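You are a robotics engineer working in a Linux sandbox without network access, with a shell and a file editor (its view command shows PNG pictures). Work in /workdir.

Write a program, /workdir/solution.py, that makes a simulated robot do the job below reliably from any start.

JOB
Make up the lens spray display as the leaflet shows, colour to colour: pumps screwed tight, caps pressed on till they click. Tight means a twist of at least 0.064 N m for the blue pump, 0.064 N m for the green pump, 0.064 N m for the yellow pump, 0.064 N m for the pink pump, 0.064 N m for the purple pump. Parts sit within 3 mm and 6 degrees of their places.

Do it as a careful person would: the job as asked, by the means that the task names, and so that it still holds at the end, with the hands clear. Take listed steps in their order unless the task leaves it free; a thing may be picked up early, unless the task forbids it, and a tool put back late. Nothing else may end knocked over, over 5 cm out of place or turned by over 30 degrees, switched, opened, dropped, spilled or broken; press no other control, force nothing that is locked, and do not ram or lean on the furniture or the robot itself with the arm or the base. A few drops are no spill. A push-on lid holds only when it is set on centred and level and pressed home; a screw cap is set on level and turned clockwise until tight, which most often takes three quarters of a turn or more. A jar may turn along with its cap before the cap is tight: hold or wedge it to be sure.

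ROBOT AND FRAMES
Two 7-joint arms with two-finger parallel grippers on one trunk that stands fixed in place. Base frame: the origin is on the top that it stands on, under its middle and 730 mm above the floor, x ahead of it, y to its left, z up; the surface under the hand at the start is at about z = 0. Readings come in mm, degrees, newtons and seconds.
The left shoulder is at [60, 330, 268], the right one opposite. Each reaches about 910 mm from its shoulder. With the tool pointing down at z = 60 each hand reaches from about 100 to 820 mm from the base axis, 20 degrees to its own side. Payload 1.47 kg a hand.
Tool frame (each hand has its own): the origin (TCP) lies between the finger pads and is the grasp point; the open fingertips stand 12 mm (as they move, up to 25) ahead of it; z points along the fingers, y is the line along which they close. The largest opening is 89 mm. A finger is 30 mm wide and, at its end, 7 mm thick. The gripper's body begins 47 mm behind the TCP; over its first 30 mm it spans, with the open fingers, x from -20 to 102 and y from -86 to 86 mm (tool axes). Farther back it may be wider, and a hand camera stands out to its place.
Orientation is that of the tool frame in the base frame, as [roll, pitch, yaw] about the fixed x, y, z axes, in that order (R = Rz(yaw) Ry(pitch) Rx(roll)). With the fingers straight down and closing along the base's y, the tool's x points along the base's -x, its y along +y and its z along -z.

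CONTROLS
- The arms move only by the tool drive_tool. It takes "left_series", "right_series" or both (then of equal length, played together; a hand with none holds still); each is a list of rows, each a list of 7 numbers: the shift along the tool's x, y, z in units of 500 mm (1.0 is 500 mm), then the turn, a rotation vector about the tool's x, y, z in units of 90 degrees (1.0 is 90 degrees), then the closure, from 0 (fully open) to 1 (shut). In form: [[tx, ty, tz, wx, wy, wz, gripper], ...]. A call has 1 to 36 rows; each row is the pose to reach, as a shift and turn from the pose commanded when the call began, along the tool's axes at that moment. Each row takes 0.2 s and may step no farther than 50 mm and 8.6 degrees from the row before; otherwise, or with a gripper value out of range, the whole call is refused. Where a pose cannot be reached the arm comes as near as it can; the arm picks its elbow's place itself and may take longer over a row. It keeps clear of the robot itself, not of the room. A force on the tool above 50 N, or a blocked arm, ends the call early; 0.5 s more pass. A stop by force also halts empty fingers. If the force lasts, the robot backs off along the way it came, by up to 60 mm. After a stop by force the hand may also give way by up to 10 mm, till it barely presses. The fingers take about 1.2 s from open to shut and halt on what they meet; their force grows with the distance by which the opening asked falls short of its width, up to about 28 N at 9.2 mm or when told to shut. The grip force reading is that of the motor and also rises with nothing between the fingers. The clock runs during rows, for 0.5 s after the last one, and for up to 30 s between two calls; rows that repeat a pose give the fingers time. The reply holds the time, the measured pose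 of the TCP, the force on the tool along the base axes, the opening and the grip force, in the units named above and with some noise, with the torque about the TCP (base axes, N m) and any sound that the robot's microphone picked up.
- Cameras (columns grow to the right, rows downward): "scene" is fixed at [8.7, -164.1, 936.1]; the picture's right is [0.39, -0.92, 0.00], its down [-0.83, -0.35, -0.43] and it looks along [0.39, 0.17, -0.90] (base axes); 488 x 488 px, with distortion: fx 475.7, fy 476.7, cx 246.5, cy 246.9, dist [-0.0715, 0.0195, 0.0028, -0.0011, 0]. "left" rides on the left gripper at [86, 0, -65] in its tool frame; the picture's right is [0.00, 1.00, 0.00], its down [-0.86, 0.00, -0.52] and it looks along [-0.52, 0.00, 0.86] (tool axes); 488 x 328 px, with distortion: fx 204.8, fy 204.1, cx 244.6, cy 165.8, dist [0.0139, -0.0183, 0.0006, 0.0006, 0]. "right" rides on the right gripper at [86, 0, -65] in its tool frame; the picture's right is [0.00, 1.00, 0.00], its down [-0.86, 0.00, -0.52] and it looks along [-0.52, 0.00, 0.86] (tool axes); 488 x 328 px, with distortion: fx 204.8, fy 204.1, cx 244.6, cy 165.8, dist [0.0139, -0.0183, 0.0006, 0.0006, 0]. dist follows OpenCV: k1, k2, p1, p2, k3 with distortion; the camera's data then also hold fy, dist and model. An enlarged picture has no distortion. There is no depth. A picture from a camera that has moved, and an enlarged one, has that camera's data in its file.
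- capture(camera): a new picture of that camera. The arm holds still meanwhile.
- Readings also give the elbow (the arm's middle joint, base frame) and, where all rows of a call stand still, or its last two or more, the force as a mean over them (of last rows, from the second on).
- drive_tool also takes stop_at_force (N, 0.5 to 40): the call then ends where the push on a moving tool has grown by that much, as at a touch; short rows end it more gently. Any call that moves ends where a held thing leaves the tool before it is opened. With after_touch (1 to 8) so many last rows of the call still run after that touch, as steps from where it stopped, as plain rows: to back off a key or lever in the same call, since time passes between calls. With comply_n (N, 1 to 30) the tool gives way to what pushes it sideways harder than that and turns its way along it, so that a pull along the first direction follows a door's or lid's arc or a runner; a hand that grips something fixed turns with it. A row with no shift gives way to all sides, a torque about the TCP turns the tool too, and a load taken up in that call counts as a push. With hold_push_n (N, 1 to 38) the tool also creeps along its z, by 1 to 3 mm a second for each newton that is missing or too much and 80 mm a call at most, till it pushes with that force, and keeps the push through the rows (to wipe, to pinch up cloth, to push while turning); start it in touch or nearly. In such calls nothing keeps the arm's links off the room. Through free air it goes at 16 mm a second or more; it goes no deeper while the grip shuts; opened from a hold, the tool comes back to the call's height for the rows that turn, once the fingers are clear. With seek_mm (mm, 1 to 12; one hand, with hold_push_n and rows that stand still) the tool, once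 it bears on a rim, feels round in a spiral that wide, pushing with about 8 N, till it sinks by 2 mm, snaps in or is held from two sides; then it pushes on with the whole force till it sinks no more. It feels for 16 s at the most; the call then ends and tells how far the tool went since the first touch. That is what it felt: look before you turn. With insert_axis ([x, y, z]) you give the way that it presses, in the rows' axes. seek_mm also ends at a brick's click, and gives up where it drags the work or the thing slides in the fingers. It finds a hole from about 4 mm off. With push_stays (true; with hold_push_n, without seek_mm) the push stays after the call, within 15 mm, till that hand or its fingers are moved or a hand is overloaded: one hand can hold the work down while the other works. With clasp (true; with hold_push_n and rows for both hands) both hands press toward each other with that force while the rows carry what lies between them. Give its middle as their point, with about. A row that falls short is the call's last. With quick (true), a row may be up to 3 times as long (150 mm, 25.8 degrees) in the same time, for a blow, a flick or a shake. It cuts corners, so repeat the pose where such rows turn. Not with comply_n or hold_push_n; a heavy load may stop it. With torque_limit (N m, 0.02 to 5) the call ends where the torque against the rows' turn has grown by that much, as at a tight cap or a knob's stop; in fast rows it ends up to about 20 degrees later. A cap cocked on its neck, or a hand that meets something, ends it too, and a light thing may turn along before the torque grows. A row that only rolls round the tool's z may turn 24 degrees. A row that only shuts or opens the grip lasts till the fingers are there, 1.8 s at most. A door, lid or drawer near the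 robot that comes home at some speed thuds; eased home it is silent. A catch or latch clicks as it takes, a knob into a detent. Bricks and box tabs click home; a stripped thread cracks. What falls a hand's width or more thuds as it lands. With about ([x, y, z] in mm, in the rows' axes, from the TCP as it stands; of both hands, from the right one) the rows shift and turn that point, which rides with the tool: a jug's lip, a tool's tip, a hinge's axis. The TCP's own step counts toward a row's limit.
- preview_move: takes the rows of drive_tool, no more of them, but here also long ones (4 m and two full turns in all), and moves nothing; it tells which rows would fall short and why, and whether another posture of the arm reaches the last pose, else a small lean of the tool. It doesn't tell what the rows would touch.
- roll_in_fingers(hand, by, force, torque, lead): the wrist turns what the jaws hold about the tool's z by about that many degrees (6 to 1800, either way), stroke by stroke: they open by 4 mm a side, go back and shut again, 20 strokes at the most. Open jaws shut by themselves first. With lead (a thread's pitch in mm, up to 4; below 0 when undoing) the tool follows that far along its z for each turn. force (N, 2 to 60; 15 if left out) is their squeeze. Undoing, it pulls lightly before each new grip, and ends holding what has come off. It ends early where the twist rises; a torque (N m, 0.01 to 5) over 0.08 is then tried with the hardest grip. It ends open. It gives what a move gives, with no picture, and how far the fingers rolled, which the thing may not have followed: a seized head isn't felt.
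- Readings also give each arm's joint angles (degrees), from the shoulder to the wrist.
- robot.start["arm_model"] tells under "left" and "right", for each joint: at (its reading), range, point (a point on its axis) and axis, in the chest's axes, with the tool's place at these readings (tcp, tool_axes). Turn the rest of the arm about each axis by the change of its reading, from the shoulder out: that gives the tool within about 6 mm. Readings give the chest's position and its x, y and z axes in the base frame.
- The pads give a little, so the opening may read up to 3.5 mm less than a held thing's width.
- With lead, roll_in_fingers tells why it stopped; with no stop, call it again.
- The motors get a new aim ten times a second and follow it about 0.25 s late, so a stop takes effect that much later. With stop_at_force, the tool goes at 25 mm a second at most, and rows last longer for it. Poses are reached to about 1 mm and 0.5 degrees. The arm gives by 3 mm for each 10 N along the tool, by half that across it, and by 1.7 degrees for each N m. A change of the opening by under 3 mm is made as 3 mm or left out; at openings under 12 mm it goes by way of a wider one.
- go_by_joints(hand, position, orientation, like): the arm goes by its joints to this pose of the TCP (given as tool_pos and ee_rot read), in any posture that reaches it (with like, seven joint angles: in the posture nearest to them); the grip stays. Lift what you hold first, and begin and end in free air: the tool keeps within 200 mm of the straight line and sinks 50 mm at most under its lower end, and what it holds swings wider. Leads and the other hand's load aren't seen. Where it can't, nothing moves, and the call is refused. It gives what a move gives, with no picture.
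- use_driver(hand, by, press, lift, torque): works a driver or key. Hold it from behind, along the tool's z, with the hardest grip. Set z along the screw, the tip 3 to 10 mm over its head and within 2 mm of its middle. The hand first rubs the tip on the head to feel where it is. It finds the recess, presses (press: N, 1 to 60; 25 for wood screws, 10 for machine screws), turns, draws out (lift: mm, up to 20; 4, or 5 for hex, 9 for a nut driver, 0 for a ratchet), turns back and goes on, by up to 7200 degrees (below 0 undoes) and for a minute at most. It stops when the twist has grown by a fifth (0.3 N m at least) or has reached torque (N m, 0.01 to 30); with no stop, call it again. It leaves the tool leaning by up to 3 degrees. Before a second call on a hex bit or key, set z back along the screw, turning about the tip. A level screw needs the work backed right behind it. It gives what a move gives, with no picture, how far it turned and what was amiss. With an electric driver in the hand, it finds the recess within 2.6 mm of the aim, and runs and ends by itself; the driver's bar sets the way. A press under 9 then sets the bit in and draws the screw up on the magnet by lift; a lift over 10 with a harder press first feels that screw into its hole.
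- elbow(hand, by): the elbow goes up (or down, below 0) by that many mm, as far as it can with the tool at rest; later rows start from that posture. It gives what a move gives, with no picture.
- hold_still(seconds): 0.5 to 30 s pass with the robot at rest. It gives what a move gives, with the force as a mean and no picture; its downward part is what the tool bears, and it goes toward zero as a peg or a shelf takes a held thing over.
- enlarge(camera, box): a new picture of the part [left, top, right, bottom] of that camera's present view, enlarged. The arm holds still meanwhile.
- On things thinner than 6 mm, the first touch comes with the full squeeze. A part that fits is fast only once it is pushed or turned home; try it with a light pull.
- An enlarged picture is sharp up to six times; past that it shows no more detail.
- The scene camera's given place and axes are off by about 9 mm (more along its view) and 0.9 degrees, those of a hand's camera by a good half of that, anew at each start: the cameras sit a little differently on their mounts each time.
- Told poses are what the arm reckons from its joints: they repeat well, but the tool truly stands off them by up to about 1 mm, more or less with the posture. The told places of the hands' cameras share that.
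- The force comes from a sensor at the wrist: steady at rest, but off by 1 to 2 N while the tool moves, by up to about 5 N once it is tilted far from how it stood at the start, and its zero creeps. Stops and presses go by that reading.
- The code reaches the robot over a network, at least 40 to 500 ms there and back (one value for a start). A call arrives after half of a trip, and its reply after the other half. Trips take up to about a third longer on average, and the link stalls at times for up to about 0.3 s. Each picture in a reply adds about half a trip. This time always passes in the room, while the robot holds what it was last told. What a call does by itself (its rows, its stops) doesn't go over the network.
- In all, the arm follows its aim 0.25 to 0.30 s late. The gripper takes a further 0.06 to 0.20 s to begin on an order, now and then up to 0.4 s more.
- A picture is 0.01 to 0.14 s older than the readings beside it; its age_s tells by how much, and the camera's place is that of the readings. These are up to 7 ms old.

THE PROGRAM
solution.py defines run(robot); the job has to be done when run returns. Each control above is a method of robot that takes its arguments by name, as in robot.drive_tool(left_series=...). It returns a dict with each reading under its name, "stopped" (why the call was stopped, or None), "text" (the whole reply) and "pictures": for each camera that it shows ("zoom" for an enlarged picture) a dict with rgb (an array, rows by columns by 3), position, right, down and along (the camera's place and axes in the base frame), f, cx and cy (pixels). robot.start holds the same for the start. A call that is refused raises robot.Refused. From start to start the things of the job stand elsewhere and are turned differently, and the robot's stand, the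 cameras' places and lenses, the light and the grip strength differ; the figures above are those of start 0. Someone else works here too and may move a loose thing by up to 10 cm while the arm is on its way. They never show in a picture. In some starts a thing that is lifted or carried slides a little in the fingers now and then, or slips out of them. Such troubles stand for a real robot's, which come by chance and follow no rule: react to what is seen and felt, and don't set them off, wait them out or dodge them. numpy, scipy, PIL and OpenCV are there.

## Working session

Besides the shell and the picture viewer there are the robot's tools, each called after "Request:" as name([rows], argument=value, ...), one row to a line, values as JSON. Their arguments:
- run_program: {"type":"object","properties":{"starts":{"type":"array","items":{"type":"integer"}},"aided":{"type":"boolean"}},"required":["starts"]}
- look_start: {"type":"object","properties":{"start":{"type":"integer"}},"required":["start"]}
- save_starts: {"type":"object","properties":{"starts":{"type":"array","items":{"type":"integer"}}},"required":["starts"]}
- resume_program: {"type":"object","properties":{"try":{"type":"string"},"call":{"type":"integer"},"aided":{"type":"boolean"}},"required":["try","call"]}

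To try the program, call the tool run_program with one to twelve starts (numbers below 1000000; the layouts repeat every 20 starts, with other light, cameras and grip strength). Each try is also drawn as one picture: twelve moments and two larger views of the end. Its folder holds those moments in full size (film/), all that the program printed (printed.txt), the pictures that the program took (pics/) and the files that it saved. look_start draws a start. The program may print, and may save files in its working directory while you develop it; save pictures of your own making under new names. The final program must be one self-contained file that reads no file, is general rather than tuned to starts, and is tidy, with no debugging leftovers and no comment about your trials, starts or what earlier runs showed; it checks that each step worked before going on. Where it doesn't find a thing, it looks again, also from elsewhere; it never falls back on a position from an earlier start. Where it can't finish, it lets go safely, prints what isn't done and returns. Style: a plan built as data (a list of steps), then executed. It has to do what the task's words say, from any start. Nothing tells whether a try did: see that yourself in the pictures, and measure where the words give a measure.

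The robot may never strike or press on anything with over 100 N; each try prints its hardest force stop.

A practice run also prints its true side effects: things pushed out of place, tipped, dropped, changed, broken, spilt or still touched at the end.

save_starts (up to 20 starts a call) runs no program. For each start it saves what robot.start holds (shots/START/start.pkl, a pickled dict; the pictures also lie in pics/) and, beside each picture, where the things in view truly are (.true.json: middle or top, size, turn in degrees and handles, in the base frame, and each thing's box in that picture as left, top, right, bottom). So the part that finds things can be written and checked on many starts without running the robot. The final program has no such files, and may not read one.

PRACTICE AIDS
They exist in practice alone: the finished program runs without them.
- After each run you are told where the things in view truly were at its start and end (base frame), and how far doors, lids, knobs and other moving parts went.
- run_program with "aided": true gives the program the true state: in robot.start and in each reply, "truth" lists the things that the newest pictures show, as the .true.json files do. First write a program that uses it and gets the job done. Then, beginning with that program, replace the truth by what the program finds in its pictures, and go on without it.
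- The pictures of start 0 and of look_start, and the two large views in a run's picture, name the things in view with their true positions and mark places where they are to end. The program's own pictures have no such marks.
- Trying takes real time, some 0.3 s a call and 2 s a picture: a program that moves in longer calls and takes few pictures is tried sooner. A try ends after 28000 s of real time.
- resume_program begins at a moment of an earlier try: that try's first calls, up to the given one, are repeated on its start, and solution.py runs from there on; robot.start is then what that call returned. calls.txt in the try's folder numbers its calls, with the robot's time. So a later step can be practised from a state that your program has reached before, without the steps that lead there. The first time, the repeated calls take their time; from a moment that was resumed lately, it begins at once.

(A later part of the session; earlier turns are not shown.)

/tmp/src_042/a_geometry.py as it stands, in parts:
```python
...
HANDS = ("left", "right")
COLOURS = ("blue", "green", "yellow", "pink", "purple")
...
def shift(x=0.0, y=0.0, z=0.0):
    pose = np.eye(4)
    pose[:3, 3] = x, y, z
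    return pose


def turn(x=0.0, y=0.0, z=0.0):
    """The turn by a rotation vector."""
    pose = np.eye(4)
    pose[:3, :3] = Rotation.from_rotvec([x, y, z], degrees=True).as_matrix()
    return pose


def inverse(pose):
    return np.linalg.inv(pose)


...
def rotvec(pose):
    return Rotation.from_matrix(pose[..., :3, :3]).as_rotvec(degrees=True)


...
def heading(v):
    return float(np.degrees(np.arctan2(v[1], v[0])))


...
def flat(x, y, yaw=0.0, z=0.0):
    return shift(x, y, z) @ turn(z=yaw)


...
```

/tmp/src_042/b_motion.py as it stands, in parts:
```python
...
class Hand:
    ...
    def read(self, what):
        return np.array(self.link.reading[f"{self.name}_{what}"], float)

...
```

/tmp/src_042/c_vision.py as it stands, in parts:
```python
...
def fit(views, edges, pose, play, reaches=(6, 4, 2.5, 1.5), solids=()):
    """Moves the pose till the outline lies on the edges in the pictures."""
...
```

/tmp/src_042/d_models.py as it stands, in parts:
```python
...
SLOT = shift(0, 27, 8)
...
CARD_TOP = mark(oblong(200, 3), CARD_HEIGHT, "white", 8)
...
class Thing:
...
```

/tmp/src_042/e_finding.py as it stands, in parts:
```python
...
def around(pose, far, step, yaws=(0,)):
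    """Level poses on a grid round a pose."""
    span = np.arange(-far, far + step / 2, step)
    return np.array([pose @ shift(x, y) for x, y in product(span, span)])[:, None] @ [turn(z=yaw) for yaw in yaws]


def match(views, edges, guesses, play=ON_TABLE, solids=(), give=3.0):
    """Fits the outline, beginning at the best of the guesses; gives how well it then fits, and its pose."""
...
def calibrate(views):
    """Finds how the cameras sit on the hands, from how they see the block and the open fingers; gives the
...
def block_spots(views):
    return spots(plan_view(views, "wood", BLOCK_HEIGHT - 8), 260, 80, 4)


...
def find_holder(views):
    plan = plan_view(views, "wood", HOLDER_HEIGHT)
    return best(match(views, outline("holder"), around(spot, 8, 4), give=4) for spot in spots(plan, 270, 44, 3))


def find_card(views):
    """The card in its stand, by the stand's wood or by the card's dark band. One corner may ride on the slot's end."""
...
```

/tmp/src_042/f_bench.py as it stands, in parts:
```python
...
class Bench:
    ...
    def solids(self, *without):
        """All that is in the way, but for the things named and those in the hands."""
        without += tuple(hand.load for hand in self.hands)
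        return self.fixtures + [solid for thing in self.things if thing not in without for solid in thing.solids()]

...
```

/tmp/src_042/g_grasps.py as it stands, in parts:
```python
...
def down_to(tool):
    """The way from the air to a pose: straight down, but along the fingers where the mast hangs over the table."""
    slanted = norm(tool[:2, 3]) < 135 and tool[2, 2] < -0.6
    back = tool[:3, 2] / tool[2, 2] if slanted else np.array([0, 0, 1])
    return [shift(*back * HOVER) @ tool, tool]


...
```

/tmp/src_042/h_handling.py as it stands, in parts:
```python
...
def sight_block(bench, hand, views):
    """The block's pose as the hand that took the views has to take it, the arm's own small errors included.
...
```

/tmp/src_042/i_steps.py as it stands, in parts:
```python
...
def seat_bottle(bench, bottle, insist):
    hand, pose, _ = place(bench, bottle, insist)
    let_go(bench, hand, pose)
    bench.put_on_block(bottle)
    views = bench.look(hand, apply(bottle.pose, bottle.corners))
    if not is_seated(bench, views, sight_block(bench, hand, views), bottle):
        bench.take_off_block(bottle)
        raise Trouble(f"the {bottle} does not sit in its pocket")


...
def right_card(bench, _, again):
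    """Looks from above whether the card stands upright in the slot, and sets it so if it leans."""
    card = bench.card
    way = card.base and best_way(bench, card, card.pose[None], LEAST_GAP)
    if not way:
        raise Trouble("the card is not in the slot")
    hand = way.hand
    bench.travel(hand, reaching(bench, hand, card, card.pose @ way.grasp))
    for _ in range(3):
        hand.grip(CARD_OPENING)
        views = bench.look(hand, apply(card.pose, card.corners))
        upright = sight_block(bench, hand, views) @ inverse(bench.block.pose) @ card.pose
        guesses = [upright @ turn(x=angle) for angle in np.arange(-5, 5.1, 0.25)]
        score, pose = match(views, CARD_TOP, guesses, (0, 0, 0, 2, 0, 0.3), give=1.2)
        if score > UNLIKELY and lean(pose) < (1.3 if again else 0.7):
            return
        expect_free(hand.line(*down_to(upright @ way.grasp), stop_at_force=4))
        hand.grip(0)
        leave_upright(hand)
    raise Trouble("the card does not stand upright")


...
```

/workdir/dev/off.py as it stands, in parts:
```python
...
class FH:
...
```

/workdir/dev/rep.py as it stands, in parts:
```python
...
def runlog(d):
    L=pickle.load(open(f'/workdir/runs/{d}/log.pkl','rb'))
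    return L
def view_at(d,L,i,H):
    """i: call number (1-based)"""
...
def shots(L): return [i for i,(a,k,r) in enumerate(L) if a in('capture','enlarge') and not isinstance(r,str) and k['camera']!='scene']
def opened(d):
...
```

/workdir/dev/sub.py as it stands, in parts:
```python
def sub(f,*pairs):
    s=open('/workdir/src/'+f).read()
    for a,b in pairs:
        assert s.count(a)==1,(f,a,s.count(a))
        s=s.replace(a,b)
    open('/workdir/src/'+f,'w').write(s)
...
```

```bash
cd /workdir; cat > /tmp/t14.py <<'E'
exec(open('/workdir/dev/rep.py').read())
import warnings,re;warnings.simplefilter('ignore')
np.set_printoptions(precision=1,suppress=True,linewidth=200)
six=lambda D:np.r_[D[:3,3],rotvec(D)]
def P(r,h):
    T=shift(*r[h+'_tool_pos']);T[:3,:3]=Rotation.from_euler('xyz',r[h+'_ee_rot'],degrees=True).as_matrix();return T
for d in sorted(os.path.basename(p) for p in glob.glob('/workdir/runs/0[34]*_*')):
    if d<'038': continue
    tr=open(f'/workdir/runs/{d}/trace.txt').read().split('\n');tops=[l for l in tr if '  top ' in l]
    if len(tops)<2: continue
    L,H,blk=opened(d);block=Thing('block',pose=blk,filled=COLOURS);out=[]
    for l in tops:
        c=int(l.split()[0]);V=[view_at(d,L,i,H) for i in shots(L) if c-4<=i<c][:4];V=V[:2]
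        sc,bp=match(V,block.edges,around(block.pose,12,3,(-4,-2,0,2,4)));block.pose=bp
        card=Thing('card').solids(bp@SLOT)
        s=fit(V,block.edges,bp,(2,2,.7,.15,.15,1),(2.5,1.5,1),card);up=s@SLOT
        sc,p=match(V,CARD_TOP,[up@turn(x=a) for a in np.arange(-5,5.1,.25)],(0,0,0,2,0,.3),give=1.2)
        lev=flat(*up[:2,3],heading(up[:,0]),up[2,3]);g=''
        j=c
        if L[j][0]=='drive_tool' and 'stop_at_force' in L[j][1]:
            h='left' if 'left_series' in L[j][1] else 'right';T=inverse(lev)@P(L[j+1][2],h);dF=inverse(lev)[:3,:3]@(np.array(L[j+1][2][h+'_contact_force'])-L[j][2][h+'_contact_force'])
            g=f' ->grip y{T[1,3]:.1f} tilt{np.degrees(-T[1,2]):.1f} Fy{dF[1]:.1f} w{L[j+2][2][h+"_gripper_width"]}'
        out.append(f'[sight {np.degrees((inverse(lev)@up)[1,2]):.1f} lean {np.degrees((inverse(lev)@p)[1,2]):.1f}{g}]')
    print(d[-10:],*out,flush=True)
E
timeout 570 python3 /tmp/t14.py
```

```text
0_start115 [sight -0.6 lean 2.1 ->grip y-1.6 tilt-0.8 Fy0.0 w7.5] [sight -0.6 lean -2.3 ->grip y-1.7 tilt-0.5 Fy0.3 w8.1] [sight -0.5 lean -1.6 ->grip y-1.7 tilt-0.8 Fy-0.0 w6.0] [sight -0.5 lean 0.1]
0_start120 [sight -0.5 lean -2.4 ->grip y-0.9 tilt-0.5 Fy-0.2 w6.0] [sight -0.4 lean 0.1]
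_start1005 [sight -0.5 lean 3.5 ->grip y-1.4 tilt-0.6 Fy0.0 w6.8] [sight -0.6 lean 0.1]
_start1011 [sight -0.6 lean -2.8 ->grip y-1.8 tilt-0.7 Fy0.1 w8.1] [sight -0.6 lean -0.9]
_start1013 [sight -0.4 lean -1.7 ->grip y-1.0 tilt-0.4 Fy-0.1 w8.1] [sight -0.5 lean 0.1]
start50016 [sight -0.8 lean -3.5 ->grip y-2.2 tilt-0.6 Fy0.7 w7.2] [sight -0.8 lean -0.9 ->grip y-2.1 tilt-0.7 Fy-0.2 w8.0] [sight -0.6 lean -1.5 ->grip y-1.4 tilt-0.7 Fy0.1 w7.2] [sight -0.9 lean -3.4 ->grip y-2.4 tilt-1.0 Fy-0.1 w8.0] [sight -0.6 lean -2.0 ->grip y-2.5 tilt-0.7 Fy0.3 w8.0] [sight -0.6 lean -1.6 ->grip y-1.9 tilt-0.7 Fy-0.0 w6.0] [sight -0.9 lean -1.1]
start50018 [sight -0.6 lean -1.1 ->grip y-1.5 tilt-0.7 Fy-0.1 w8.1] [sight -0.4 lean 0.1]
```

```bash
cd /workdir; cat > /tmp/e5.py <<'E'
exec(open('/workdir/dev/sub.py').read())
sub('i_steps.py',('''        upright = sight_block(bench, hand, views) @ inverse(bench.block.pose) @ card.pose
        guesses = [upright @ turn(x=angle) for angle in np.arange(-5, 5.1, 0.25)]
''','''        sight_block(bench, hand, views)
        guesses = [card.pose @ turn(x=angle) for angle in np.arange(-5, 5.1, 0.25)]
'''),('down_to(upright @ way.grasp)','down_to(card.pose @ way.grasp)'))
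E
python3 /tmp/e5.py; cat > /tmp/t15.py <<'E'
exec(open('/workdir/dev/rep.py').read())
import warnings;warnings.simplefilter('ignore')
np.set_printoptions(precision=2,suppress=True,linewidth=200)
six=lambda D:np.r_[D[:3,3],rotvec(D)]
d='042_start50009';L=runlog(d);H={n:FH(n) for n in HANDS}
for k in range(3):
    V=[view_at(d,L,i,H) for i in shots(L)[24*k:24*k+24]]
    if k==0: M0={n:H[n].mount.copy() for n in H}
    print([ (s[:2,3].round().tolist(),round(heading(s[:,0]))) for s in block_spots(V)])
    b=calibrate(V);print(k,b[:3,3],heading(b[:,0]),[(six(inverse(M0[n])@H[n].mount),H[n].cast) for n in H],find_card(V)[0],find_holder(V)[0])
E
python3 /tmp/t15.py; python3 dev/pics.py 042_start50009 $(python3 -c "
exec(open('/workdir/dev/rep.py').read());S=shots(runlog('042_start50009'));print(*S[0:24:3],S[24])")
```

```text
[([352.0, 64.0], 96), ([460.0, 24.0], 92), ([476.0, 556.0], 88), ([196.0, -440.0], 0)]
0 [336.52  64.14  -0.15] -84.9035914455211 [(array([  2.35,  -3.45, -13.26,   0.27,  -0.32,   0.17]), array([1.  , 1.  , 0.93], dtype=float32)), (array([ 1.67, -2.86,  6.42,  0.3 , -0.6 ,  0.06]), array([1.  , 1.  , 0.94], dtype=float32))] 0.08354450194687678 0.7927880299985317
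[([348.0, 64.0], 96), ([460.0, 12.0], 92), ([476.0, 552.0], 92), ([400.0, -24.0], 136)]
1 [336.92  64.47  -0.11] -84.94198281732972 [(array([  2.44,  -3.56, -13.39,   0.2 ,  -0.39,   0.14]), array([1.  , 1.  , 0.93], dtype=float32)), (array([ 1.85, -2.98,  6.55,  0.2 , -0.61,  0.16]), array([1.  , 1.  , 0.94], dtype=float32))] 0.15339554897234906 0.7909478531504709
[([348.0, 64.0], 96), ([460.0, 28.0], 88), ([460.0, 12.0], 92), ([492.0, 556.0], 88)]
2 [336.56  64.29  -0.18] -84.88071316187657 [(array([  2.23,  -3.4 , -13.34,   0.32,  -0.37,   0.01]), array([1.  , 1.  , 0.93], dtype=float32)), (array([ 1.65, -2.95,  6.6 ,  0.23, -0.6 ,  0.04]), array([1.  , 1.  , 0.94], dtype=float32))] 0.5601200914965434 0.8077892991868917
```

View /tmp/m.png

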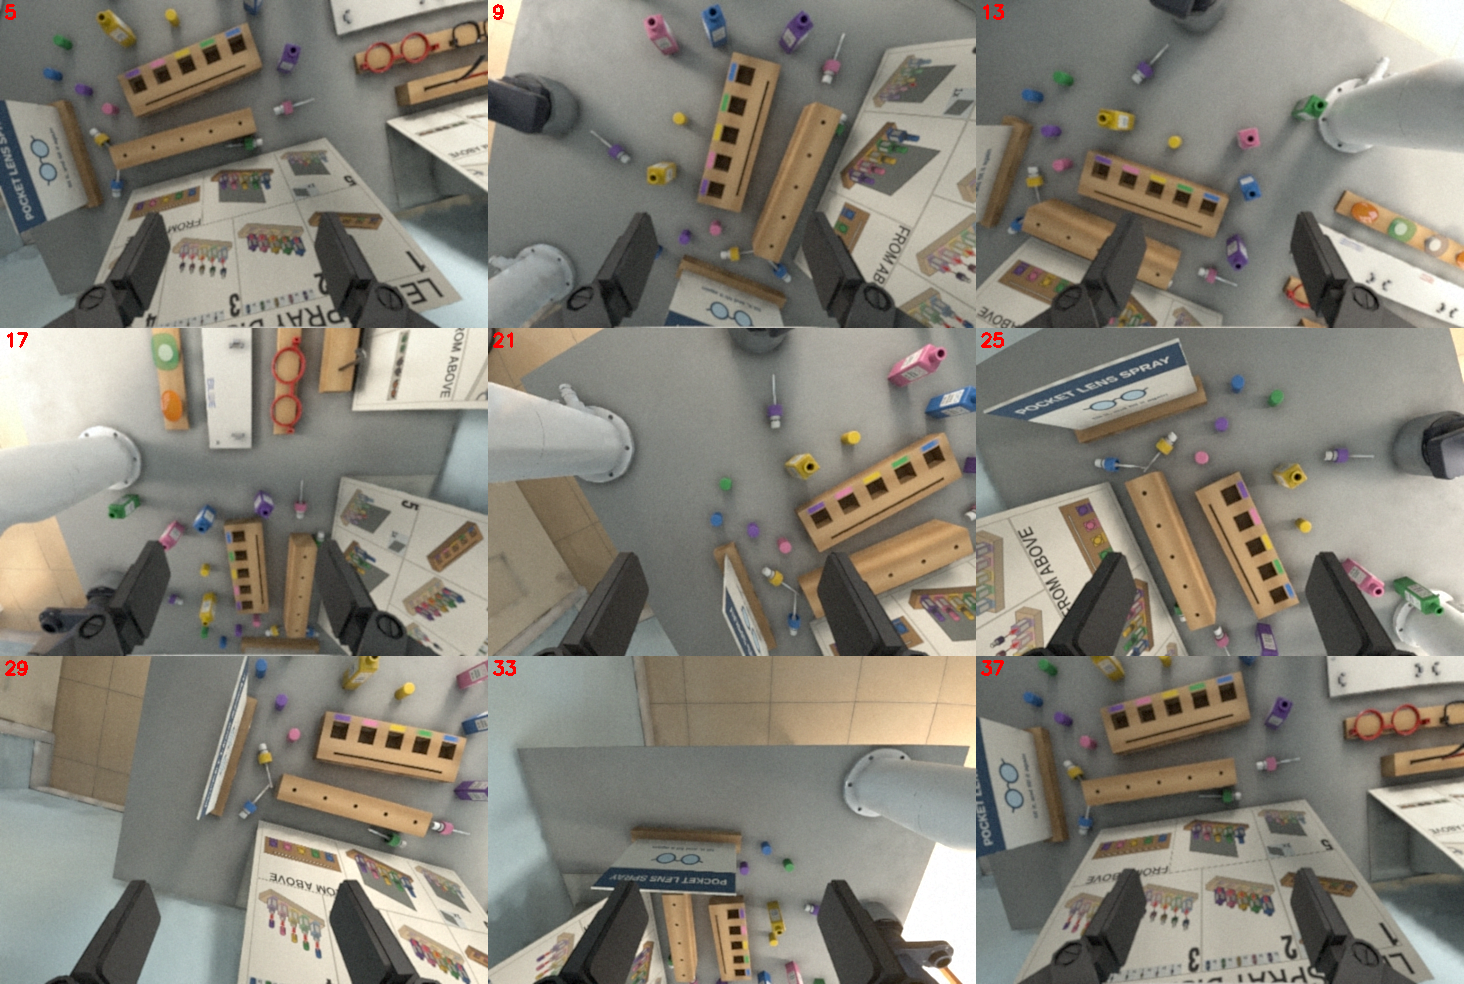

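```bash
cd /workdir; wc -l src/*.py; grep -c . /tmp/dry300.txt; grep UNDONE /tmp/dry300.txt | head; cat src/e_finding.py
```

```text
   205 src/a_geometry.py
   318 src/b_motion.py
   302 src/c_vision.py
   142 src/d_models.py
   237 src/e_finding.py
   206 src/f_bench.py
   204 src/g_grasps.py
   277 src/h_handling.py
   259 src/i_steps.py
    84 src/j_plan.py
  2234 total
100
s319 cpu 27 sim 526 UNDONE ['fit pump (purple pump): the left arm finds no way there', 'press cap (purple cap): its pump is not screwed on'] | blue pump:l 10/80 g10.0/6.7; yellow pump:l 20/70 g10.2/6.8; pink pump:l 10/80 g10.0/6.7; !fit pump (purple pump): the left arm finds no way there; !fit pump (purple pump): the left arm finds no way there; !fit pump (purple pump): the left arm finds no way there; !fit pump (purple pump): the left arm finds no way there; !fit pump (purple pump): the left arm finds no way there; !fit pump (purple pump): the left arm finds no way there; !fit pump (purple pump): the left arm finds no way there; !fit pump (purple pump): the left arm finds no way there; !press cap (purple cap): its pump is not screwed on; !press cap (purple cap): its pump is not screwed on; !press cap (purple cap): its pump is not screwed on; !press cap (purple cap): its pump is not screwed on; !press cap (purple cap): its pump is not screwed on; !press cap (purple cap): its pump is not screwed on; !press cap (purple cap): its 


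# ---------------------------------------------------------------- finding things

ON_TABLE = (20, 20, 0, 0, 0, 20)


@dataclass
class Stance:
    """A way in which a part can rest: its pose over a spot of the table, the height at which its colour shows,
    and the turns that differ."""
    rest: np.ndarray
    height: float
    yaws: range


STANCES = {
    "bottle": [Stance(shift(), 66, range(0, 90, 15)), Stance(shift(-14, 0, 14) @ turn(y=90), 24, range(0, 360, 10))],
    "pump": [Stance(shift(-8, 0, COLLAR_RADIUS) @ turn(y=90), 12, range(0, 360, 10)),
             Stance(shift(z=HOLDER_HEIGHT), HOLDER_HEIGHT + 8, range(1)),
             Stance(shift(-8, 0, 15.1) @ turn(y=104.6), 13, range(0, 360, 10))],
    "cap": [Stance(shift(), 14, range(1)), Stance(shift(-12, 0, 10) @ turn(y=90), 12, range(0, 180, 15))],
}


def around(pose, far, step, yaws=(0,)):
    """Level poses on a grid round a pose."""
    span = np.arange(-far, far + step / 2, step)
    return np.array([pose @ shift(x, y) for x, y in product(span, span)])[:, None] @ [turn(z=yaw) for yaw in yaws]


def match(views, edges, guesses, play=ON_TABLE, solids=(), give=3.0):
    """Fits the outline, beginning at the best of the guesses; gives how well it then fits, and its pose."""
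    guesses = np.reshape(guesses, (-1, 4, 4))
    rough = [view for view in views if view.wide] or views
    scores = likeness(rough, edges, guesses, solids, give)
    if scores.max() < 0.06:
        return 0.0, guesses[0]
    pose = fit(views, edges, guesses[scores.argmax()], play, (2 * give, give, 2, 1.5), solids)
    return likeness(views, edges, pose[None], solids)[0], pose


def best(matches):
    return max(matches, key=lambda found: found[0], default=(0.0, None))


def calibrate(views):
    """Finds how the cameras sit on the hands, from how they see the block and the open fingers; gives the
    block's pose."""
    edges, seen = outline("block"), []
    guesses = np.reshape([around(spot, 15, 5, (0, 180)) for spot in block_spots(views)], (-1, 4, 4))
    if not len(guesses):
        raise Trouble("the block is not found")
    block = guesses[likeness([view for view in views if view.wide], edges, guesses, give=5).argmax()]
    for view in views:
        score, pose = match([view], edges, around(block, 20, 5, (-3, 0, 3)), (20, 20, 10, 1.5, 1.5, 20))
        if score > 0.5:
            seen.append((view, *sightings(view, edges, pose, 2)))
    hands = list(dict.fromkeys(view.hand for view in views))
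    if any(sum(view.hand is hand for view, *_ in seen) < 2 for hand in hands):
        raise Trouble("the block is not seen well enough")
    play = np.r_[50, 50, 0.2, 0, 0, 50, np.tile((6, 6, 6, 0.6, 0.6, 0.6), len(hands))]
    done = np.zeros(len(play))
    for view in views:
        view.mask(fingers=False)
    for reach in (0, 0, 6, 4, 2, 1.5):
        fingers = [(view, *sightings(view, finger_edges(view.width), view.tool, reach)) for view in views if reach]
        rows = []
        for k, (view, points, planes, spread) in enumerate(seen + fingers):
            on_block = k < len(seen)
            gaps, by_thing, by_camera = misfit(view, block if on_block else view.tool, points, planes)
            slopes = np.hstack([by_thing * on_block] + [by_camera * (hand is view.hand) for hand in hands])
            rows.append((gaps, slopes, np.hypot(spread, 3 if on_block else reach / 8)))
        change = settle(*map(np.concatenate, zip(*rows)), play, done)
        done, block = done + change, block @ twist(change[:6])
        for hand, step in zip(hands, change[6:].reshape(-1, 6)):
            hand.mount = hand.mount @ twist(step)
    for view in views:
        view.mask()
    return block


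def block_spots(views):
    return spots(plan_view(views, "wood", BLOCK_HEIGHT - 8), 260, 80, 4)


def find_block(views, block, solids):
    return best(match(views, block.edges, around(spot, 15, 5, (0, 180)), solids=solids, give=4)
                for spot in block_spots(views))


def find_holder(views):
    plan = plan_view(views, "wood", HOLDER_HEIGHT)
    return best(match(views, outline("holder"), around(spot, 8, 4), give=4) for spot in spots(plan, 270, 44, 3))


def find_card(views):
    """The card in its stand, by the stand's wood or by the card's dark band. One corner may ride on the slot's end."""
    guesses = spots(plan_view(views, "wood", 4), 220, 40, 10) + spots(plan_view(views, "navy", 136), 200, 24, 2)
    score, pose = best(match(views, outline("card"), around(spot @ shift(z=3), 24, 8, (-4, 0, 4)),
                             (20, 20, 0, 2, 0, 20), give=4) for spot in guesses)
    if not score:
        return score, pose
    stand_score, pose = match_in_stand(views, pose)
    riding = [pose @ shift(-14 * end, 0, 7) @ turn(x=tilt) @ turn(y=5 * end)
              for end, tilt in product((-1, 1), (-2, 0, 2))]
    riding_score, _ = match(views, outline("card"), riding, (10, 1, 5, 2, 3, 1), give=4)
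    return min(max(score, riding_score), stand_score), pose


def match_in_stand(views, card):
    """Places the card by its stand, which shows well from every side."""
    ground = flat(*card[:2, 3], heading(card[:, 0]))
    guesses = [ground @ shift(x, y) for x, y in product(range(-24, 25, 3), range(-6, 7, 3))]
    score, stand = match(views, outline("stand"), guesses, solids=Thing("card").solids(card))
    return score, stand @ shift(z=3)


def find_leaflets(views):
    """The leaflets that lean at the back of the table."""
    guesses = around(shift(550, 0), 0, 1, (-94, -90, -86)).reshape(1, -1, 4, 4)
    guesses = (np.array([shift(x, y) for x in range(-120, 130, 10) for y in range(-300, 760, 12)])[:, None] @ guesses)
    guesses = guesses.reshape(-1, 4, 4)
    scores = likeness([view for view in views if view.wide], outline("leaflet"), guesses, give=7)
    found = []
    for _ in range(2):
        score, pose = best(match(views, outline("leaflet"), guesses[k], give=8) for k in np.argsort(-scores)[:6])
        if score > 0.4:
            found.append(pose)
        scores[abs(guesses[:, 1, 3] - pose[1, 3]) < 400] = -1
    return found


def find_clutter(views, known, leaflets):
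    """Solids over the wooden racks that are no part of this job, and over the flat things between those that run
    on out of sight. A rack by a leaflet holds tall things. A narrow strip is only the wood's glow on the table."""
    plan = np.minimum(plan_view(views, "wood", 8), plan_view(views, "wood", 24)) > 0.5
    x, y = np.meshgrid(TABLE_X, TABLE_Y)
    points = np.stack([x, y, np.full(x.shape, 10)], -1)
    plan &= (x > 120) & (y > -380)
    for pose, half, _ in known:
        plan &= (abs(apply(inverse(pose), points)) > half + 22).any(-1)
    plan = cv2.morphologyEx(plan.astype(np.uint8), cv2.MORPH_CLOSE, np.ones((13, 3)))
    for pose in leaflets:
        plan[(abs(pose[0, 3] - 82 - x) < GRID) & (abs(pose[1, 3] - y) < 280)] = 0
    racks = [((TABLE_X[c] - 6, TABLE_Y[r] - 6), (TABLE_X[c + w - 1] + 6, TABLE_Y[r + h - 1] + 6))
             for c, r, w, h, area in cv2.connectedComponentsWithStats(plan)[2][1:] if area > 150 and w > 7 and h > 20]
    running_on = [rack for rack in racks if rack[1][1] > TABLE_Y[-12]]
    solids = []
    for (left, near), (right, far) in racks:
        far += 300 * (far > TABLE_Y[-12])
        tall = any(abs(pose[0, 3] - right) < 45 for pose in leaflets)
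        solids.append(box(shift(), (left, near, 0), (right, far, HOLDER_HEIGHT if tall else 32)))
        if tall:
            solids.append(box(shift(), (left, near + 20, 0), (right + 20, far, 175)))
    if len(running_on) > 1:
        solids.append(box(shift(), (*np.min(running_on, (0, 1)), 0), (*np.max(running_on, (0, 1)), 15)))
    return solids


def find_part(views, part, solids, others):
    """The best match for a part, away from the other things of its colour."""
    rough = [view for view in views if view.wide] or views
    found = []
    for stance in STANCES[part.kind]:
        if best(found)[0] > 0.6:
            break
        edges = part.edges.moved(stance.rest)
        for spot in spots(plan_view(rough, part.colour, stance.height, solids), 22, 22, 6):
            score, pose = match(views, edges, around(spot, 3, 3, stance.yaws), ON_TABLE, solids, 2.5)
            if not any(inside(other.solids(), apply(pose, (0, 0, stance.height)), 4) for other in others):
                found.append((score, pose @ stance.rest))
            if best(found)[0] > 0.6:
                break
    score, pose = best(found)
    if part.kind == "cap" and score:
        mouths = likeness(views, CAP_MOUTH, np.array([pose, pose @ CAP_FLIPPED]), solids)
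        if mouths[1] > mouths[0] + 0.25 * (lean(pose) < 45):
            pose = pose @ CAP_FLIPPED
    return score, pose


def is_lying_pump(thing):
    return thing.kind == "pump" and lean(thing.pose) > 45 and thing.pose[2, 3] < 20


def match_nearby(views, thing, pose, solids):
    """Fits a thing near a pose, from which it can have moved only over the table."""
    ground = flat(*pose[:2, 3], heading(pose[:, 2]))
    rest = inverse(ground) @ pose
    spin = 0 if thing.kind in ("pump", "cap") and abs(pose[2, 2]) > 0.7 else 5
    score, ground = match(views, thing.edges.moved(rest), around(ground, 6, 2), (5, 5, 0, 0, 0, spin), solids, 2)
    return score, ground @ rest


def match_lying_pump(views, pump, solids):
    """Fits a pump as lying flat and as tipped onto its head. Only the finest edges tell the two apart."""
    def sharpness(pose):
        hiders = [*solids, *pump.solids(pose)]
        return sum(likeness([view], pump.edges, pose[None], hiders, 0.5)[0] for view in views if not view.wide)

    ground = flat(*pump.pose[:2, 3], heading(pump.pose[:, 2]))
    found = [match_nearby(views, pump, ground @ shift(along) @ stance.rest, solids)
             for stance in STANCES["pump"][::2] for along in (4, 12)]
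    return found[np.argmax([sharpness(pose) - 0.09 * (lean(pose) > 95) for _, pose in found])]


def match_in_place(views, thing, solids):
    """Fits a thing that has moved little."""
    if thing.kind == "card":
        return match_in_stand(views, thing.pose)
    if is_lying_pump(thing) and len({view.hand for view in views}) > 1:
        return match_lying_pump(views, thing, solids)
    return match_nearby(views, thing, thing.pose, solids)


def match_in_hand(views, part, tool, grasp, solids):
    """The grasp as it is now. Between the pads a part can slide and tip; that is believed only if it shows clearly."""
    pivot = grasp.copy()
    pivot[:3, 3] = 0, 0, apply(grasp, (0, 0, 18))[2]
    edges, held = part.edges.moved(inverse(pivot)), tool @ inverse(grasp) @ pivot

    def moves(shifts, turns):
        places = np.array([held @ shift(x, 0, z) for x, z in product(shifts, shifts)])
        return (places[:, None] @ [turn(y=angle) for angle in turns]).reshape(-1, 4, 4)

    same = likeness(views, edges, moves(np.arange(-1, 1.1, 0.5), (-1.5, 0, 1.5)), solids, 0.8).max()
    guesses = moves(np.arange(-9, 9.1, 1.2), range(-21, 22, 3))
    poses = np.array([fit(views, edges, guesses[k], (3, 0.3, 3, 0.4, 6, 0.4), (1.5, 1, 0.7), solids)
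                      for k in np.argsort(-likeness(views, edges, guesses, give=0.8))[:5]])
    scores = likeness(views, edges, poses, solids, 0.8)
    slid = scores.max() > max(0.4, same + 0.1)
    return pivot @ inverse(poses[scores.argmax()]) @ tool if slid else grasp


def inside(solids, point, margin=0.0):
    return any((abs(apply(inverse(pose), point)) < half + margin).all() for pose, half, _ in solids)
```

```bash
cd /workdir; cat src/c_vision.py; cat /tmp/t13.py; echo ------; cat /tmp/t15.py; echo -----; cat /tmp/t7.py
```

```text
# ---------------------------------------------------------------- pictures

# Hue, the difference in hue at which a tint has faded out, and the saturation at which it is full.
TINTS = {"blue": (215, 26, 0.55), "green": (131, 45, 0.42), "yellow": (49, 14, 0.62), "pink": (334, 30, 0.38),
         "purple": (265, 32, 0.42), "wood": (28, 14, 0.35), "navy": (213, 26, 0.42)}
LAYERS = (*TINTS, "white", "dark", "any")


def twist(six):
    """A small move: three shifts and three turns."""
    return shift(*six[:3]) @ turn(*six[3:])


class View:
    """A picture from a hand's camera, split into layers that tell how well each pixel fits a tint."""

    def __init__(self, picture, hand, other_arm):
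        self.hand, self.tool, self.width, self.other_arm = hand, hand.pose, hand.width, other_arm
        self.wide = "dist" in picture
        if hand.mount is None:
            told = shift(*picture["position"])
            told[:3, :3] = Rotation.from_matrix(
                np.transpose([picture[axis] for axis in ("right", "down", "along")])).as_matrix()
            hand.mount = inverse(self.tool) @ told
        self.focal, self.centre = picture["f"], np.array([picture["cx"], picture["cy"]])
        rgb = np.asarray(picture["rgb"], np.float32)
        if self.wide:
            lens = np.array([[self.focal, 0, picture["cx"]], [0, picture["fy"], picture["cy"]], [0, 0, 1]])
            plain = np.array([[self.focal, 0, picture["cx"]], [0, self.focal, picture["cy"]], [0, 0, 1]])
            maps = cv2.initUndistortRectifyMap(lens, np.array(picture["dist"], float), None, plain,
                                               rgb.shape[1::-1], cv2.CV_32FC1)
            rgb = cv2.remap(rgb, *maps, cv2.INTER_CUBIC, borderMode=cv2.BORDER_REPLICATE).clip(0)
        rgb = cv2.GaussianBlur(rgb, (0, 0), 0.7) + 1
        if hand.cast is None:
            ratios = (rgb / rgb[..., 1:2])[rgb[..., 1] > 50]
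            hand.cast = np.median(ratios[abs(ratios - 1).max(1) < 0.2], 0)
        self.rgb = rgb / hand.cast
        hue, saturation, value = cv2.split(cv2.cvtColor(self.rgb, cv2.COLOR_RGB2HSV))
        saturation *= value / (value + 3)
        layers = [np.clip(2 - 2 * abs(wrap(hue - middle)) / spread, 0, 1)
                  * np.clip((saturation / full - 0.35) / 0.65, 0, 1) for middle, spread, full in TINTS.values()]
        layers += [2.5 * np.log(self.rgb.min(2) + 8), -1.5 * np.log(value + 8), 4 * np.log(self.rgb.min(2) + 8)]
        self.layers = np.array(layers, np.float16)
        self.mask()

    @property
    def pose(self):
        return self.tool @ self.hand.mount

    def pixels(self, local):
        """Where points in the camera's frame appear."""
        return self.centre + self.focal * local[..., :2] / np.maximum(local[..., 2:], 1)

    def mask(self, fingers=True):
        """Marks as blind the picture's rim, and what the other arm and the hand's own fingers hide."""
        blind = np.ones(self.rgb.shape[:2], np.uint8)
        blind[2:-2, 2:-2] = 0
        own = hand_spheres(round(self.width))
        own = own[(own[:, 3] < 11) & (abs(own[:, 0]) < 20) & fingers]
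        local = apply(inverse(self.pose), np.vstack([apply(self.tool, own[:, :3]), self.other_arm[:, :3]]))
        for pixel, depth, radius in zip(self.pixels(local), local[:, 2], np.r_[own[:, 3], self.other_arm[:, 3]]):
            if depth > max(25, 2 * radius):
                cv2.circle(blind, pixel.round().astype(int).tolist(), int((radius + 1.5) * self.focal / depth), 1, -1)
        self.blind = blind.astype(bool)

    def cells(self, pixels):
        """The rows and columns nearest to the pixels."""
        height, width = self.blind.shape
        return (np.clip(pixels[..., 1] + 0.5, 0, height - 1).astype(int),
                np.clip(pixels[..., 0] + 0.5, 0, width - 1).astype(int))

    def sees(self, points, solids=()):
        """Which points lie in the picture with nothing in front of them."""
        seen = ~self.blind[self.cells(self.pixels(apply(inverse(self.pose), points)))]
        seen[seen] = unhidden(self.pose[:3, 3], points[seen], solids)
        return seen

    def box_round(self, points):
        """The part of the picture, of its own shape, that holds the points."""
        pixels, size = self.pixels(apply(inverse(self.pose), points)), np.array(self.blind.shape[::-1])
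        half = size / 2 * np.clip(((np.ptp(pixels, axis=0) + 16) / size).max(), 1 / 6, 1)
        middle = np.clip((pixels.min(0) + pixels.max(0)) / 2, half, size - half)
        return np.r_[middle - half, middle + half].round().astype(int).tolist()


def unhidden(eyes, points, solids):
    """Which lines of sight from the eyes to the points pass all the solids."""
    eyes, points = np.broadcast_arrays(eyes, points)
    seen = np.ones(len(points), bool)
    if not len(points):
        return seen
    start, sight = eyes.mean(0), (points - eyes).mean(0)
    spread = max(norm(eyes - start).max(), norm(points - start - sight).max())
    for pose, half, is_round in solids:
        aside = pose[:3, 3] - start
        aside -= sight * np.clip(aside @ sight / (sight @ sight), 0, 1)
        if norm(aside) < spread + norm(half) and seen.any():
            to_solid, half = inverse(pose), half - 1
            eye = apply(to_solid, eyes[seen])
            rays = apply(to_solid, points[seen]) - eye + 1e-9
            faces = (np.array([[-half], [half]]) - eye) / rays
            enter, leave = np.maximum(faces.min(0).max(1), 0), np.minimum(faces.max(0).min(1), 1 - 2 / norm(rays))
            passes = enter > leave
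            if is_round:
                nearest = np.clip(-(eye * rays)[:, :2].sum(1) / norm(rays[:, :2]) ** 2, enter, leave)
                passes |= norm((eye + nearest[:, None] * rays)[:, :2]) > half[0]
            seen[seen] = passes
    return seen


# ---------------------------------------------------------------- outlines

@dataclass
class Edges:
    """Points on the edges of a shape. An edge shows where its own face is seen and the face beyond it is not."""
    point: np.ndarray
    along: np.ndarray
    face: np.ndarray
    beyond: np.ndarray
    layer: np.ndarray

    def __add__(self, other):
        return Edges(*(np.concatenate(pair) for pair in zip(vars(self).values(), vars(other).values())))

    def above(self, z):
        return Edges(*(values[self.point[:, 2] > z] for values in vars(self).values()))

    def moved(self, pose):
        turned = (v @ pose[:3, :3].T for v in (self.along, self.face, self.beyond))
        return Edges(apply(pose, self.point), *turned, self.layer)

    def shown(self, view, poses, solids=()):
        """The edge points that show at each of the poses: which pose, which point, its place in the camera's
        frame and the way out of its face in the picture."""
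        to_camera = inverse(view.pose) @ poses
        eyes = inverse(to_camera)[:, :3, 3]
        own = eyes @ self.face.T > (self.point * self.face).sum(1)
        which, index = np.nonzero(own & (eyes @ self.beyond.T < (self.point * self.beyond).sum(1)))
        local = np.einsum("nab,nb->na", to_camera[which, :3, :3], self.point[index]) + to_camera[which, :3, 3]
        seen = view.sees(apply(view.pose, local), solids)
        which, index, local = which[seen], index[seen], local[seen]
        out = np.cross(local, np.einsum("nab,nb->na", to_camera[which, :3, :3], self.along[index]))[:, :2]
        return which, index, local, out / (norm(out)[:, None] + 1e-9)


def edge(a, b, face, beyond, tint, spacing):
    """The edge from a to b, which runs anticlockwise round its face."""
    count = max(1, round(norm(b - a) / spacing))
    points = a + (np.arange(count)[:, None] + 0.5) / count * (b - a)
    return Edges(points, *(np.tile(v, (count, 1)) for v in ((b - a) / norm(b - a), face, beyond)),
                 np.full(count, LAYERS.index(tint)))


def joined(parts):
    return sum(parts[1:], parts[0])


def mark(corners, z, tint, spacing=5):
    """A patch of a tint that faces up."""
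    up, ring = np.array([0, 0, 1.0]), np.c_[corners, np.full(len(corners), z)]
    return joined([edge(a, b, up, -up, tint, spacing) for a, b in zip(ring, np.roll(ring, -1, 0))])


def prism(corners, low, high, tint, spacing=4, ends="both"):
    """An upright prism; ends tells which of its rims are free: "low", "high", "both" or "none"."""
    up = np.array([0, 0, 1.0])
    foot, top = (np.c_[corners, np.full(len(corners), z)] for z in (low, high))
    sides = np.cross(foot - np.roll(foot, 1, 0), up)
    sides /= norm(sides)[:, None]
    lines = [(foot[k - 1], top[k - 1], sides[k - 1], sides[k]) for k in range(len(foot))]
    lines += [(top[k - 1], top[k], up, sides[k]) for k in range(len(foot)) if ends in ("high", "both")]
    lines += [(foot[k], foot[k - 1], -up, sides[k]) for k in range(len(foot)) if ends in ("low", "both")]
    return joined([edge(a, b, one, two, tint, spacing) + edge(b, a, two, one, tint, spacing)
                   for a, b, one, two in lines])


def circle(radius, x=0.0, y=0.0, count=16):
    angles = np.arange(count) * 2 * np.pi / count
    return np.c_[np.cos(angles), np.sin(angles)] * radius * (1 + 3.3 / count ** 2) + (x, y)


def oblong(length, width, x=0.0, y=0.0):
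    return np.array([(1, -1), (1, 1), (-1, 1), (-1, -1)]) * (length / 2, width / 2) + (x, y)


# ---------------------------------------------------------------- matching outlines to pictures

def drop(inner, outer, layer):
    """How much a layer falls across an edge; a face of any tint may as well be the darker side."""
    return np.clip(np.where(layer == LAYERS.index("any"), abs(inner - outer), inner - outer), -1, 1)


def likeness(views, edges, poses, solids=(), give=1.5):
    """For each pose, how well the outline fits the pictures, from 0 to 1. It may be off by give mm."""
    total, weight = np.zeros(len(poses)), np.zeros(len(poses))
    for view in views:
        which, index, local, out = edges.shown(view, poses, solids)
        scale = view.focal / norm(local)
        pixels, step = view.pixels(local), out * np.maximum(1.2, give * scale)[:, None]
        inner, outer = view.cells(pixels - step), view.cells(pixels + 1.5 * step)
        layer = edges.layer[index]
        contrast = drop(view.layers[(layer, *inner)], view.layers[(layer, *outer)], layer)
        worth = np.minimum(scale, 2) ** 2 * ~view.blind[outer]
        total += np.bincount(which, contrast * worth, len(poses))
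        weight += np.bincount(which, worth, len(poses))
    return total / (weight + 8)


def sightings(view, edges, pose, reach, solids=()):
    """Looks for each edge within reach mm of where it should be. For those that are found: the model's point,
    the normal of the plane of sight on which it lies, in the camera's frame, and how sure that is in mm."""
    _, index, local, out = edges.shown(view, pose[None], solids)
    scale = view.focal / norm(local)
    step = np.maximum(0.4, reach * scale / 10)
    pixels = view.pixels(local)[:, None] + out[:, None] * (step[:, None] * np.arange(-15, 16))[..., None]
    if not len(index):
        return np.zeros((0, 3)), np.zeros((0, 3)), np.zeros(0)
    colours = cv2.remap(view.rgb, pixels.astype(np.float32), None, cv2.INTER_LINEAR, borderMode=cv2.BORDER_REPLICATE)
    slope = norm(gaussian_filter1d(colours, 1.0, axis=1, order=1))[:, 4:-4]
    cells = view.cells(pixels)
    layer = edges.layer[index][:, None]
    tint, blind = view.layers[(layer, *cells)].astype(float), view.blind[cells]
    fall = drop(tint[:, :-8], tint[:, 8:], layer).clip(0) * ~(blind[:, :-8] | blind[:, 8:])
    peak = (slope[:, 1:-1] >= slope[:, :-2]) & (slope[:, 1:-1] > slope[:, 2:])
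    merit = peak * (fall * np.sqrt(slope))[:, 1:-1] * (1 - 0.005 * np.arange(-10, 11) ** 2)
    rows, best = np.arange(len(index)), merit.argmax(1) + 1
    before, here, after = (slope[rows, best + k] for k in (-1, 0, 1))
    offset = best - 11 + 0.5 * (before - after) / np.minimum(before - 2 * here + after, -1e-9)
    found = (merit.max(1) > 0) & (fall[rows, best] > 0.15)
    place = (pixels[:, 15] + out * (step * offset)[:, None] - view.centre)[found] / view.focal
    planes = np.c_[out[found], -(out[found] * place).sum(1)]
    return edges.point[index[found]], planes / norm(planes)[:, None], np.hypot(0.35 / scale[found], 0.12)


def misfit(view, pose, points, planes):
    """How far the points are off their planes of sight, and how that changes with a twist of the thing
    and with a twist of the camera."""
    to_camera = inverse(view.pose) @ pose
    local, normals = apply(to_camera, points), planes @ to_camera[:3, :3]
    return ((local * planes).sum(1), np.c_[normals, np.radians(np.cross(points, normals))],
            -np.c_[planes, np.radians(np.cross(local, planes))])


def settle(gaps, slopes, spread, play, done):
    """The change that best closes the gaps, outliers aside. Play tells how far each unknown may lie from
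    its first guess, and done how far it has gone already."""
    play, change = np.maximum(play, 1e-4), np.zeros(len(play))
    for _ in range(6):
        weights = 1 / (spread ** 2 + (gaps + slopes @ change) ** 2)
        change = np.linalg.solve((slopes.T * weights) @ slopes + np.diag(play ** -2),
                                 -(slopes.T * weights) @ gaps - done / play ** 2)
    return change


def fit(views, edges, pose, play, reaches=(6, 4, 2.5, 1.5), solids=()):
    """Moves the pose till the outline lies on the edges in the pictures."""
    done = np.zeros(6)
    for reach in reaches:
        rows = []
        for view in views:
            points, planes, spread = sightings(view, edges, pose, reach, solids)
            rows.append((*misfit(view, pose, points, planes)[:2], np.hypot(spread, reach / 8)))
        change = settle(*map(np.concatenate, zip(*rows)), np.array(play, float), done)
        pose, done = pose @ twist(change), done + change
    return pose


GRID = 4.0
TABLE_X, TABLE_Y = np.arange(-40, 760, GRID), np.arange(-560, 560, GRID)


def plan_view(views, tint, z, solids=()):
    """How much the views agree that there is a tint at this height, over the whole table."""
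    points = np.stack(np.meshgrid(TABLE_X, TABLE_Y, [z]), -1).reshape(-1, 3)
    total, weight = np.zeros(len(points)), np.zeros(len(points))
    for view in views:
        seen = view.sees(points, solids)
        local = apply(inverse(view.pose), points[seen])
        worth = (view.focal / norm(local)) ** 2 * ((view.pose[2, 3] - z) / norm(local)) ** 2
        total[seen] += worth * view.layers[(LAYERS.index(tint), *view.cells(view.pixels(local)))]
        weight[seen] += worth
    return (total / (weight + 0.02)).reshape(len(TABLE_Y), -1).astype(np.float32)


def spots(plan, length, width, count, rim=10):
    """The level poses at which an oblong of this size stands out most in a plan view."""
    span = np.arange(-(n := int((length / 2 + width / 2 + rim) / GRID)), n + 1) * GRID
    x, y = np.meshgrid(span, span)
    yaws = np.arange(0, 180, 180 if length == width else 4)
    scores = []
    for angle in np.radians(yaws):
        out = np.maximum(abs(x * np.cos(angle) + y * np.sin(angle)) - length / 2,
                         abs(y * np.cos(angle) - x * np.sin(angle)) - width / 2)
        inner, outer = out <= 0, (out > 0) & (out <= rim)
        scores.append(cv2.filter2D(plan, -1, inner / inner.sum() - 0.6 * outer / outer.sum()))
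    best = np.max(scores, 0)
    rows, columns = np.nonzero((best == cv2.dilate(best, np.ones((7, 7)))) & (best > 0.05))
    order = np.argsort(-best[rows, columns])[:count]
    yaw = yaws[np.argmax(scores, 0)]
    return [flat(TABLE_X[c], TABLE_Y[r], yaw[r, c]) for r, c in zip(rows[order], columns[order])]
exec(open('/workdir/dev/rep.py').read())
import warnings;warnings.simplefilter('ignore')
np.set_printoptions(precision=1,suppress=True,linewidth=200)
d='042_start50009';L=runlog(d)
for k in range(3):
    H={n:FH(n) for n in HANDS};V=[view_at(d,L,i,H) for i in shots(L)[24*k:24*k+24]];calibrate(V)
    guesses = spots(plan_view(V, "wood", 4), 220, 40, 10) + spots(plan_view(V, "navy", 136), 200, 24, 2)
    al=[match(V, outline("card"), around(spot @ shift(z=3), 24, 8, (-4, 0, 4)),(20, 20, 0, 2, 0, 20), give=4) for spot in guesses]
    print([(g[:2,3].round().tolist(),round(heading(g[:,0])),round(float(s),2),p[:2,3].round().tolist()) for g,(s,p) in zip(guesses,al) if g[1,3]<-150 or s>.25])
    s,p=best(al);s2,p2=match_in_stand(V,p);print(s,s2,p2[:3,3])
------
exec(open('/workdir/dev/rep.py').read())
import warnings;warnings.simplefilter('ignore')
np.set_printoptions(precision=2,suppress=True,linewidth=200)
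six=lambda D:np.r_[D[:3,3],rotvec(D)]
d='042_start50009';L=runlog(d);H={n:FH(n) for n in HANDS}
for k in range(3):
    V=[view_at(d,L,i,H) for i in shots(L)[24*k:24*k+24]]
    if k==0: M0={n:H[n].mount.copy() for n in H}
    print([ (s[:2,3].round().tolist(),round(heading(s[:,0]))) for s in block_spots(V)])
    b=calibrate(V);print(k,b[:3,3],heading(b[:,0]),[(six(inverse(M0[n])@H[n].mount),H[n].cast) for n in H],find_card(V)[0],find_holder(V)[0])
-----
exec(open('/workdir/dev/rep.py').read())
import warnings;warnings.simplefilter('ignore')
np.set_printoptions(precision=2,suppress=True,linewidth=200)
def parts(views):
    guesses = spots(plan_view(views, "wood", 4), 220, 40, 10) + spots(plan_view(views, "navy", 136), 200, 24, 2)
    score, pose = best(match(views, outline("card"), around(spot @ shift(z=3), 24, 8, (-4, 0, 4)),(20, 20, 0, 2, 0, 20), give=4) for spot in guesses)
    s2,p2=match_in_stand(views,pose)
    return f'{score:.2f} {s2:.2f} {p2[:2,3].round()} {heading(p2[:,0]):.0f}'
for d in sys.argv[1:]:
    L,H,blk=opened(d);V=[view_at(d,L,i,H) for i in shots(L)[:24]]
    print(d,parts(V),flush=True)
```

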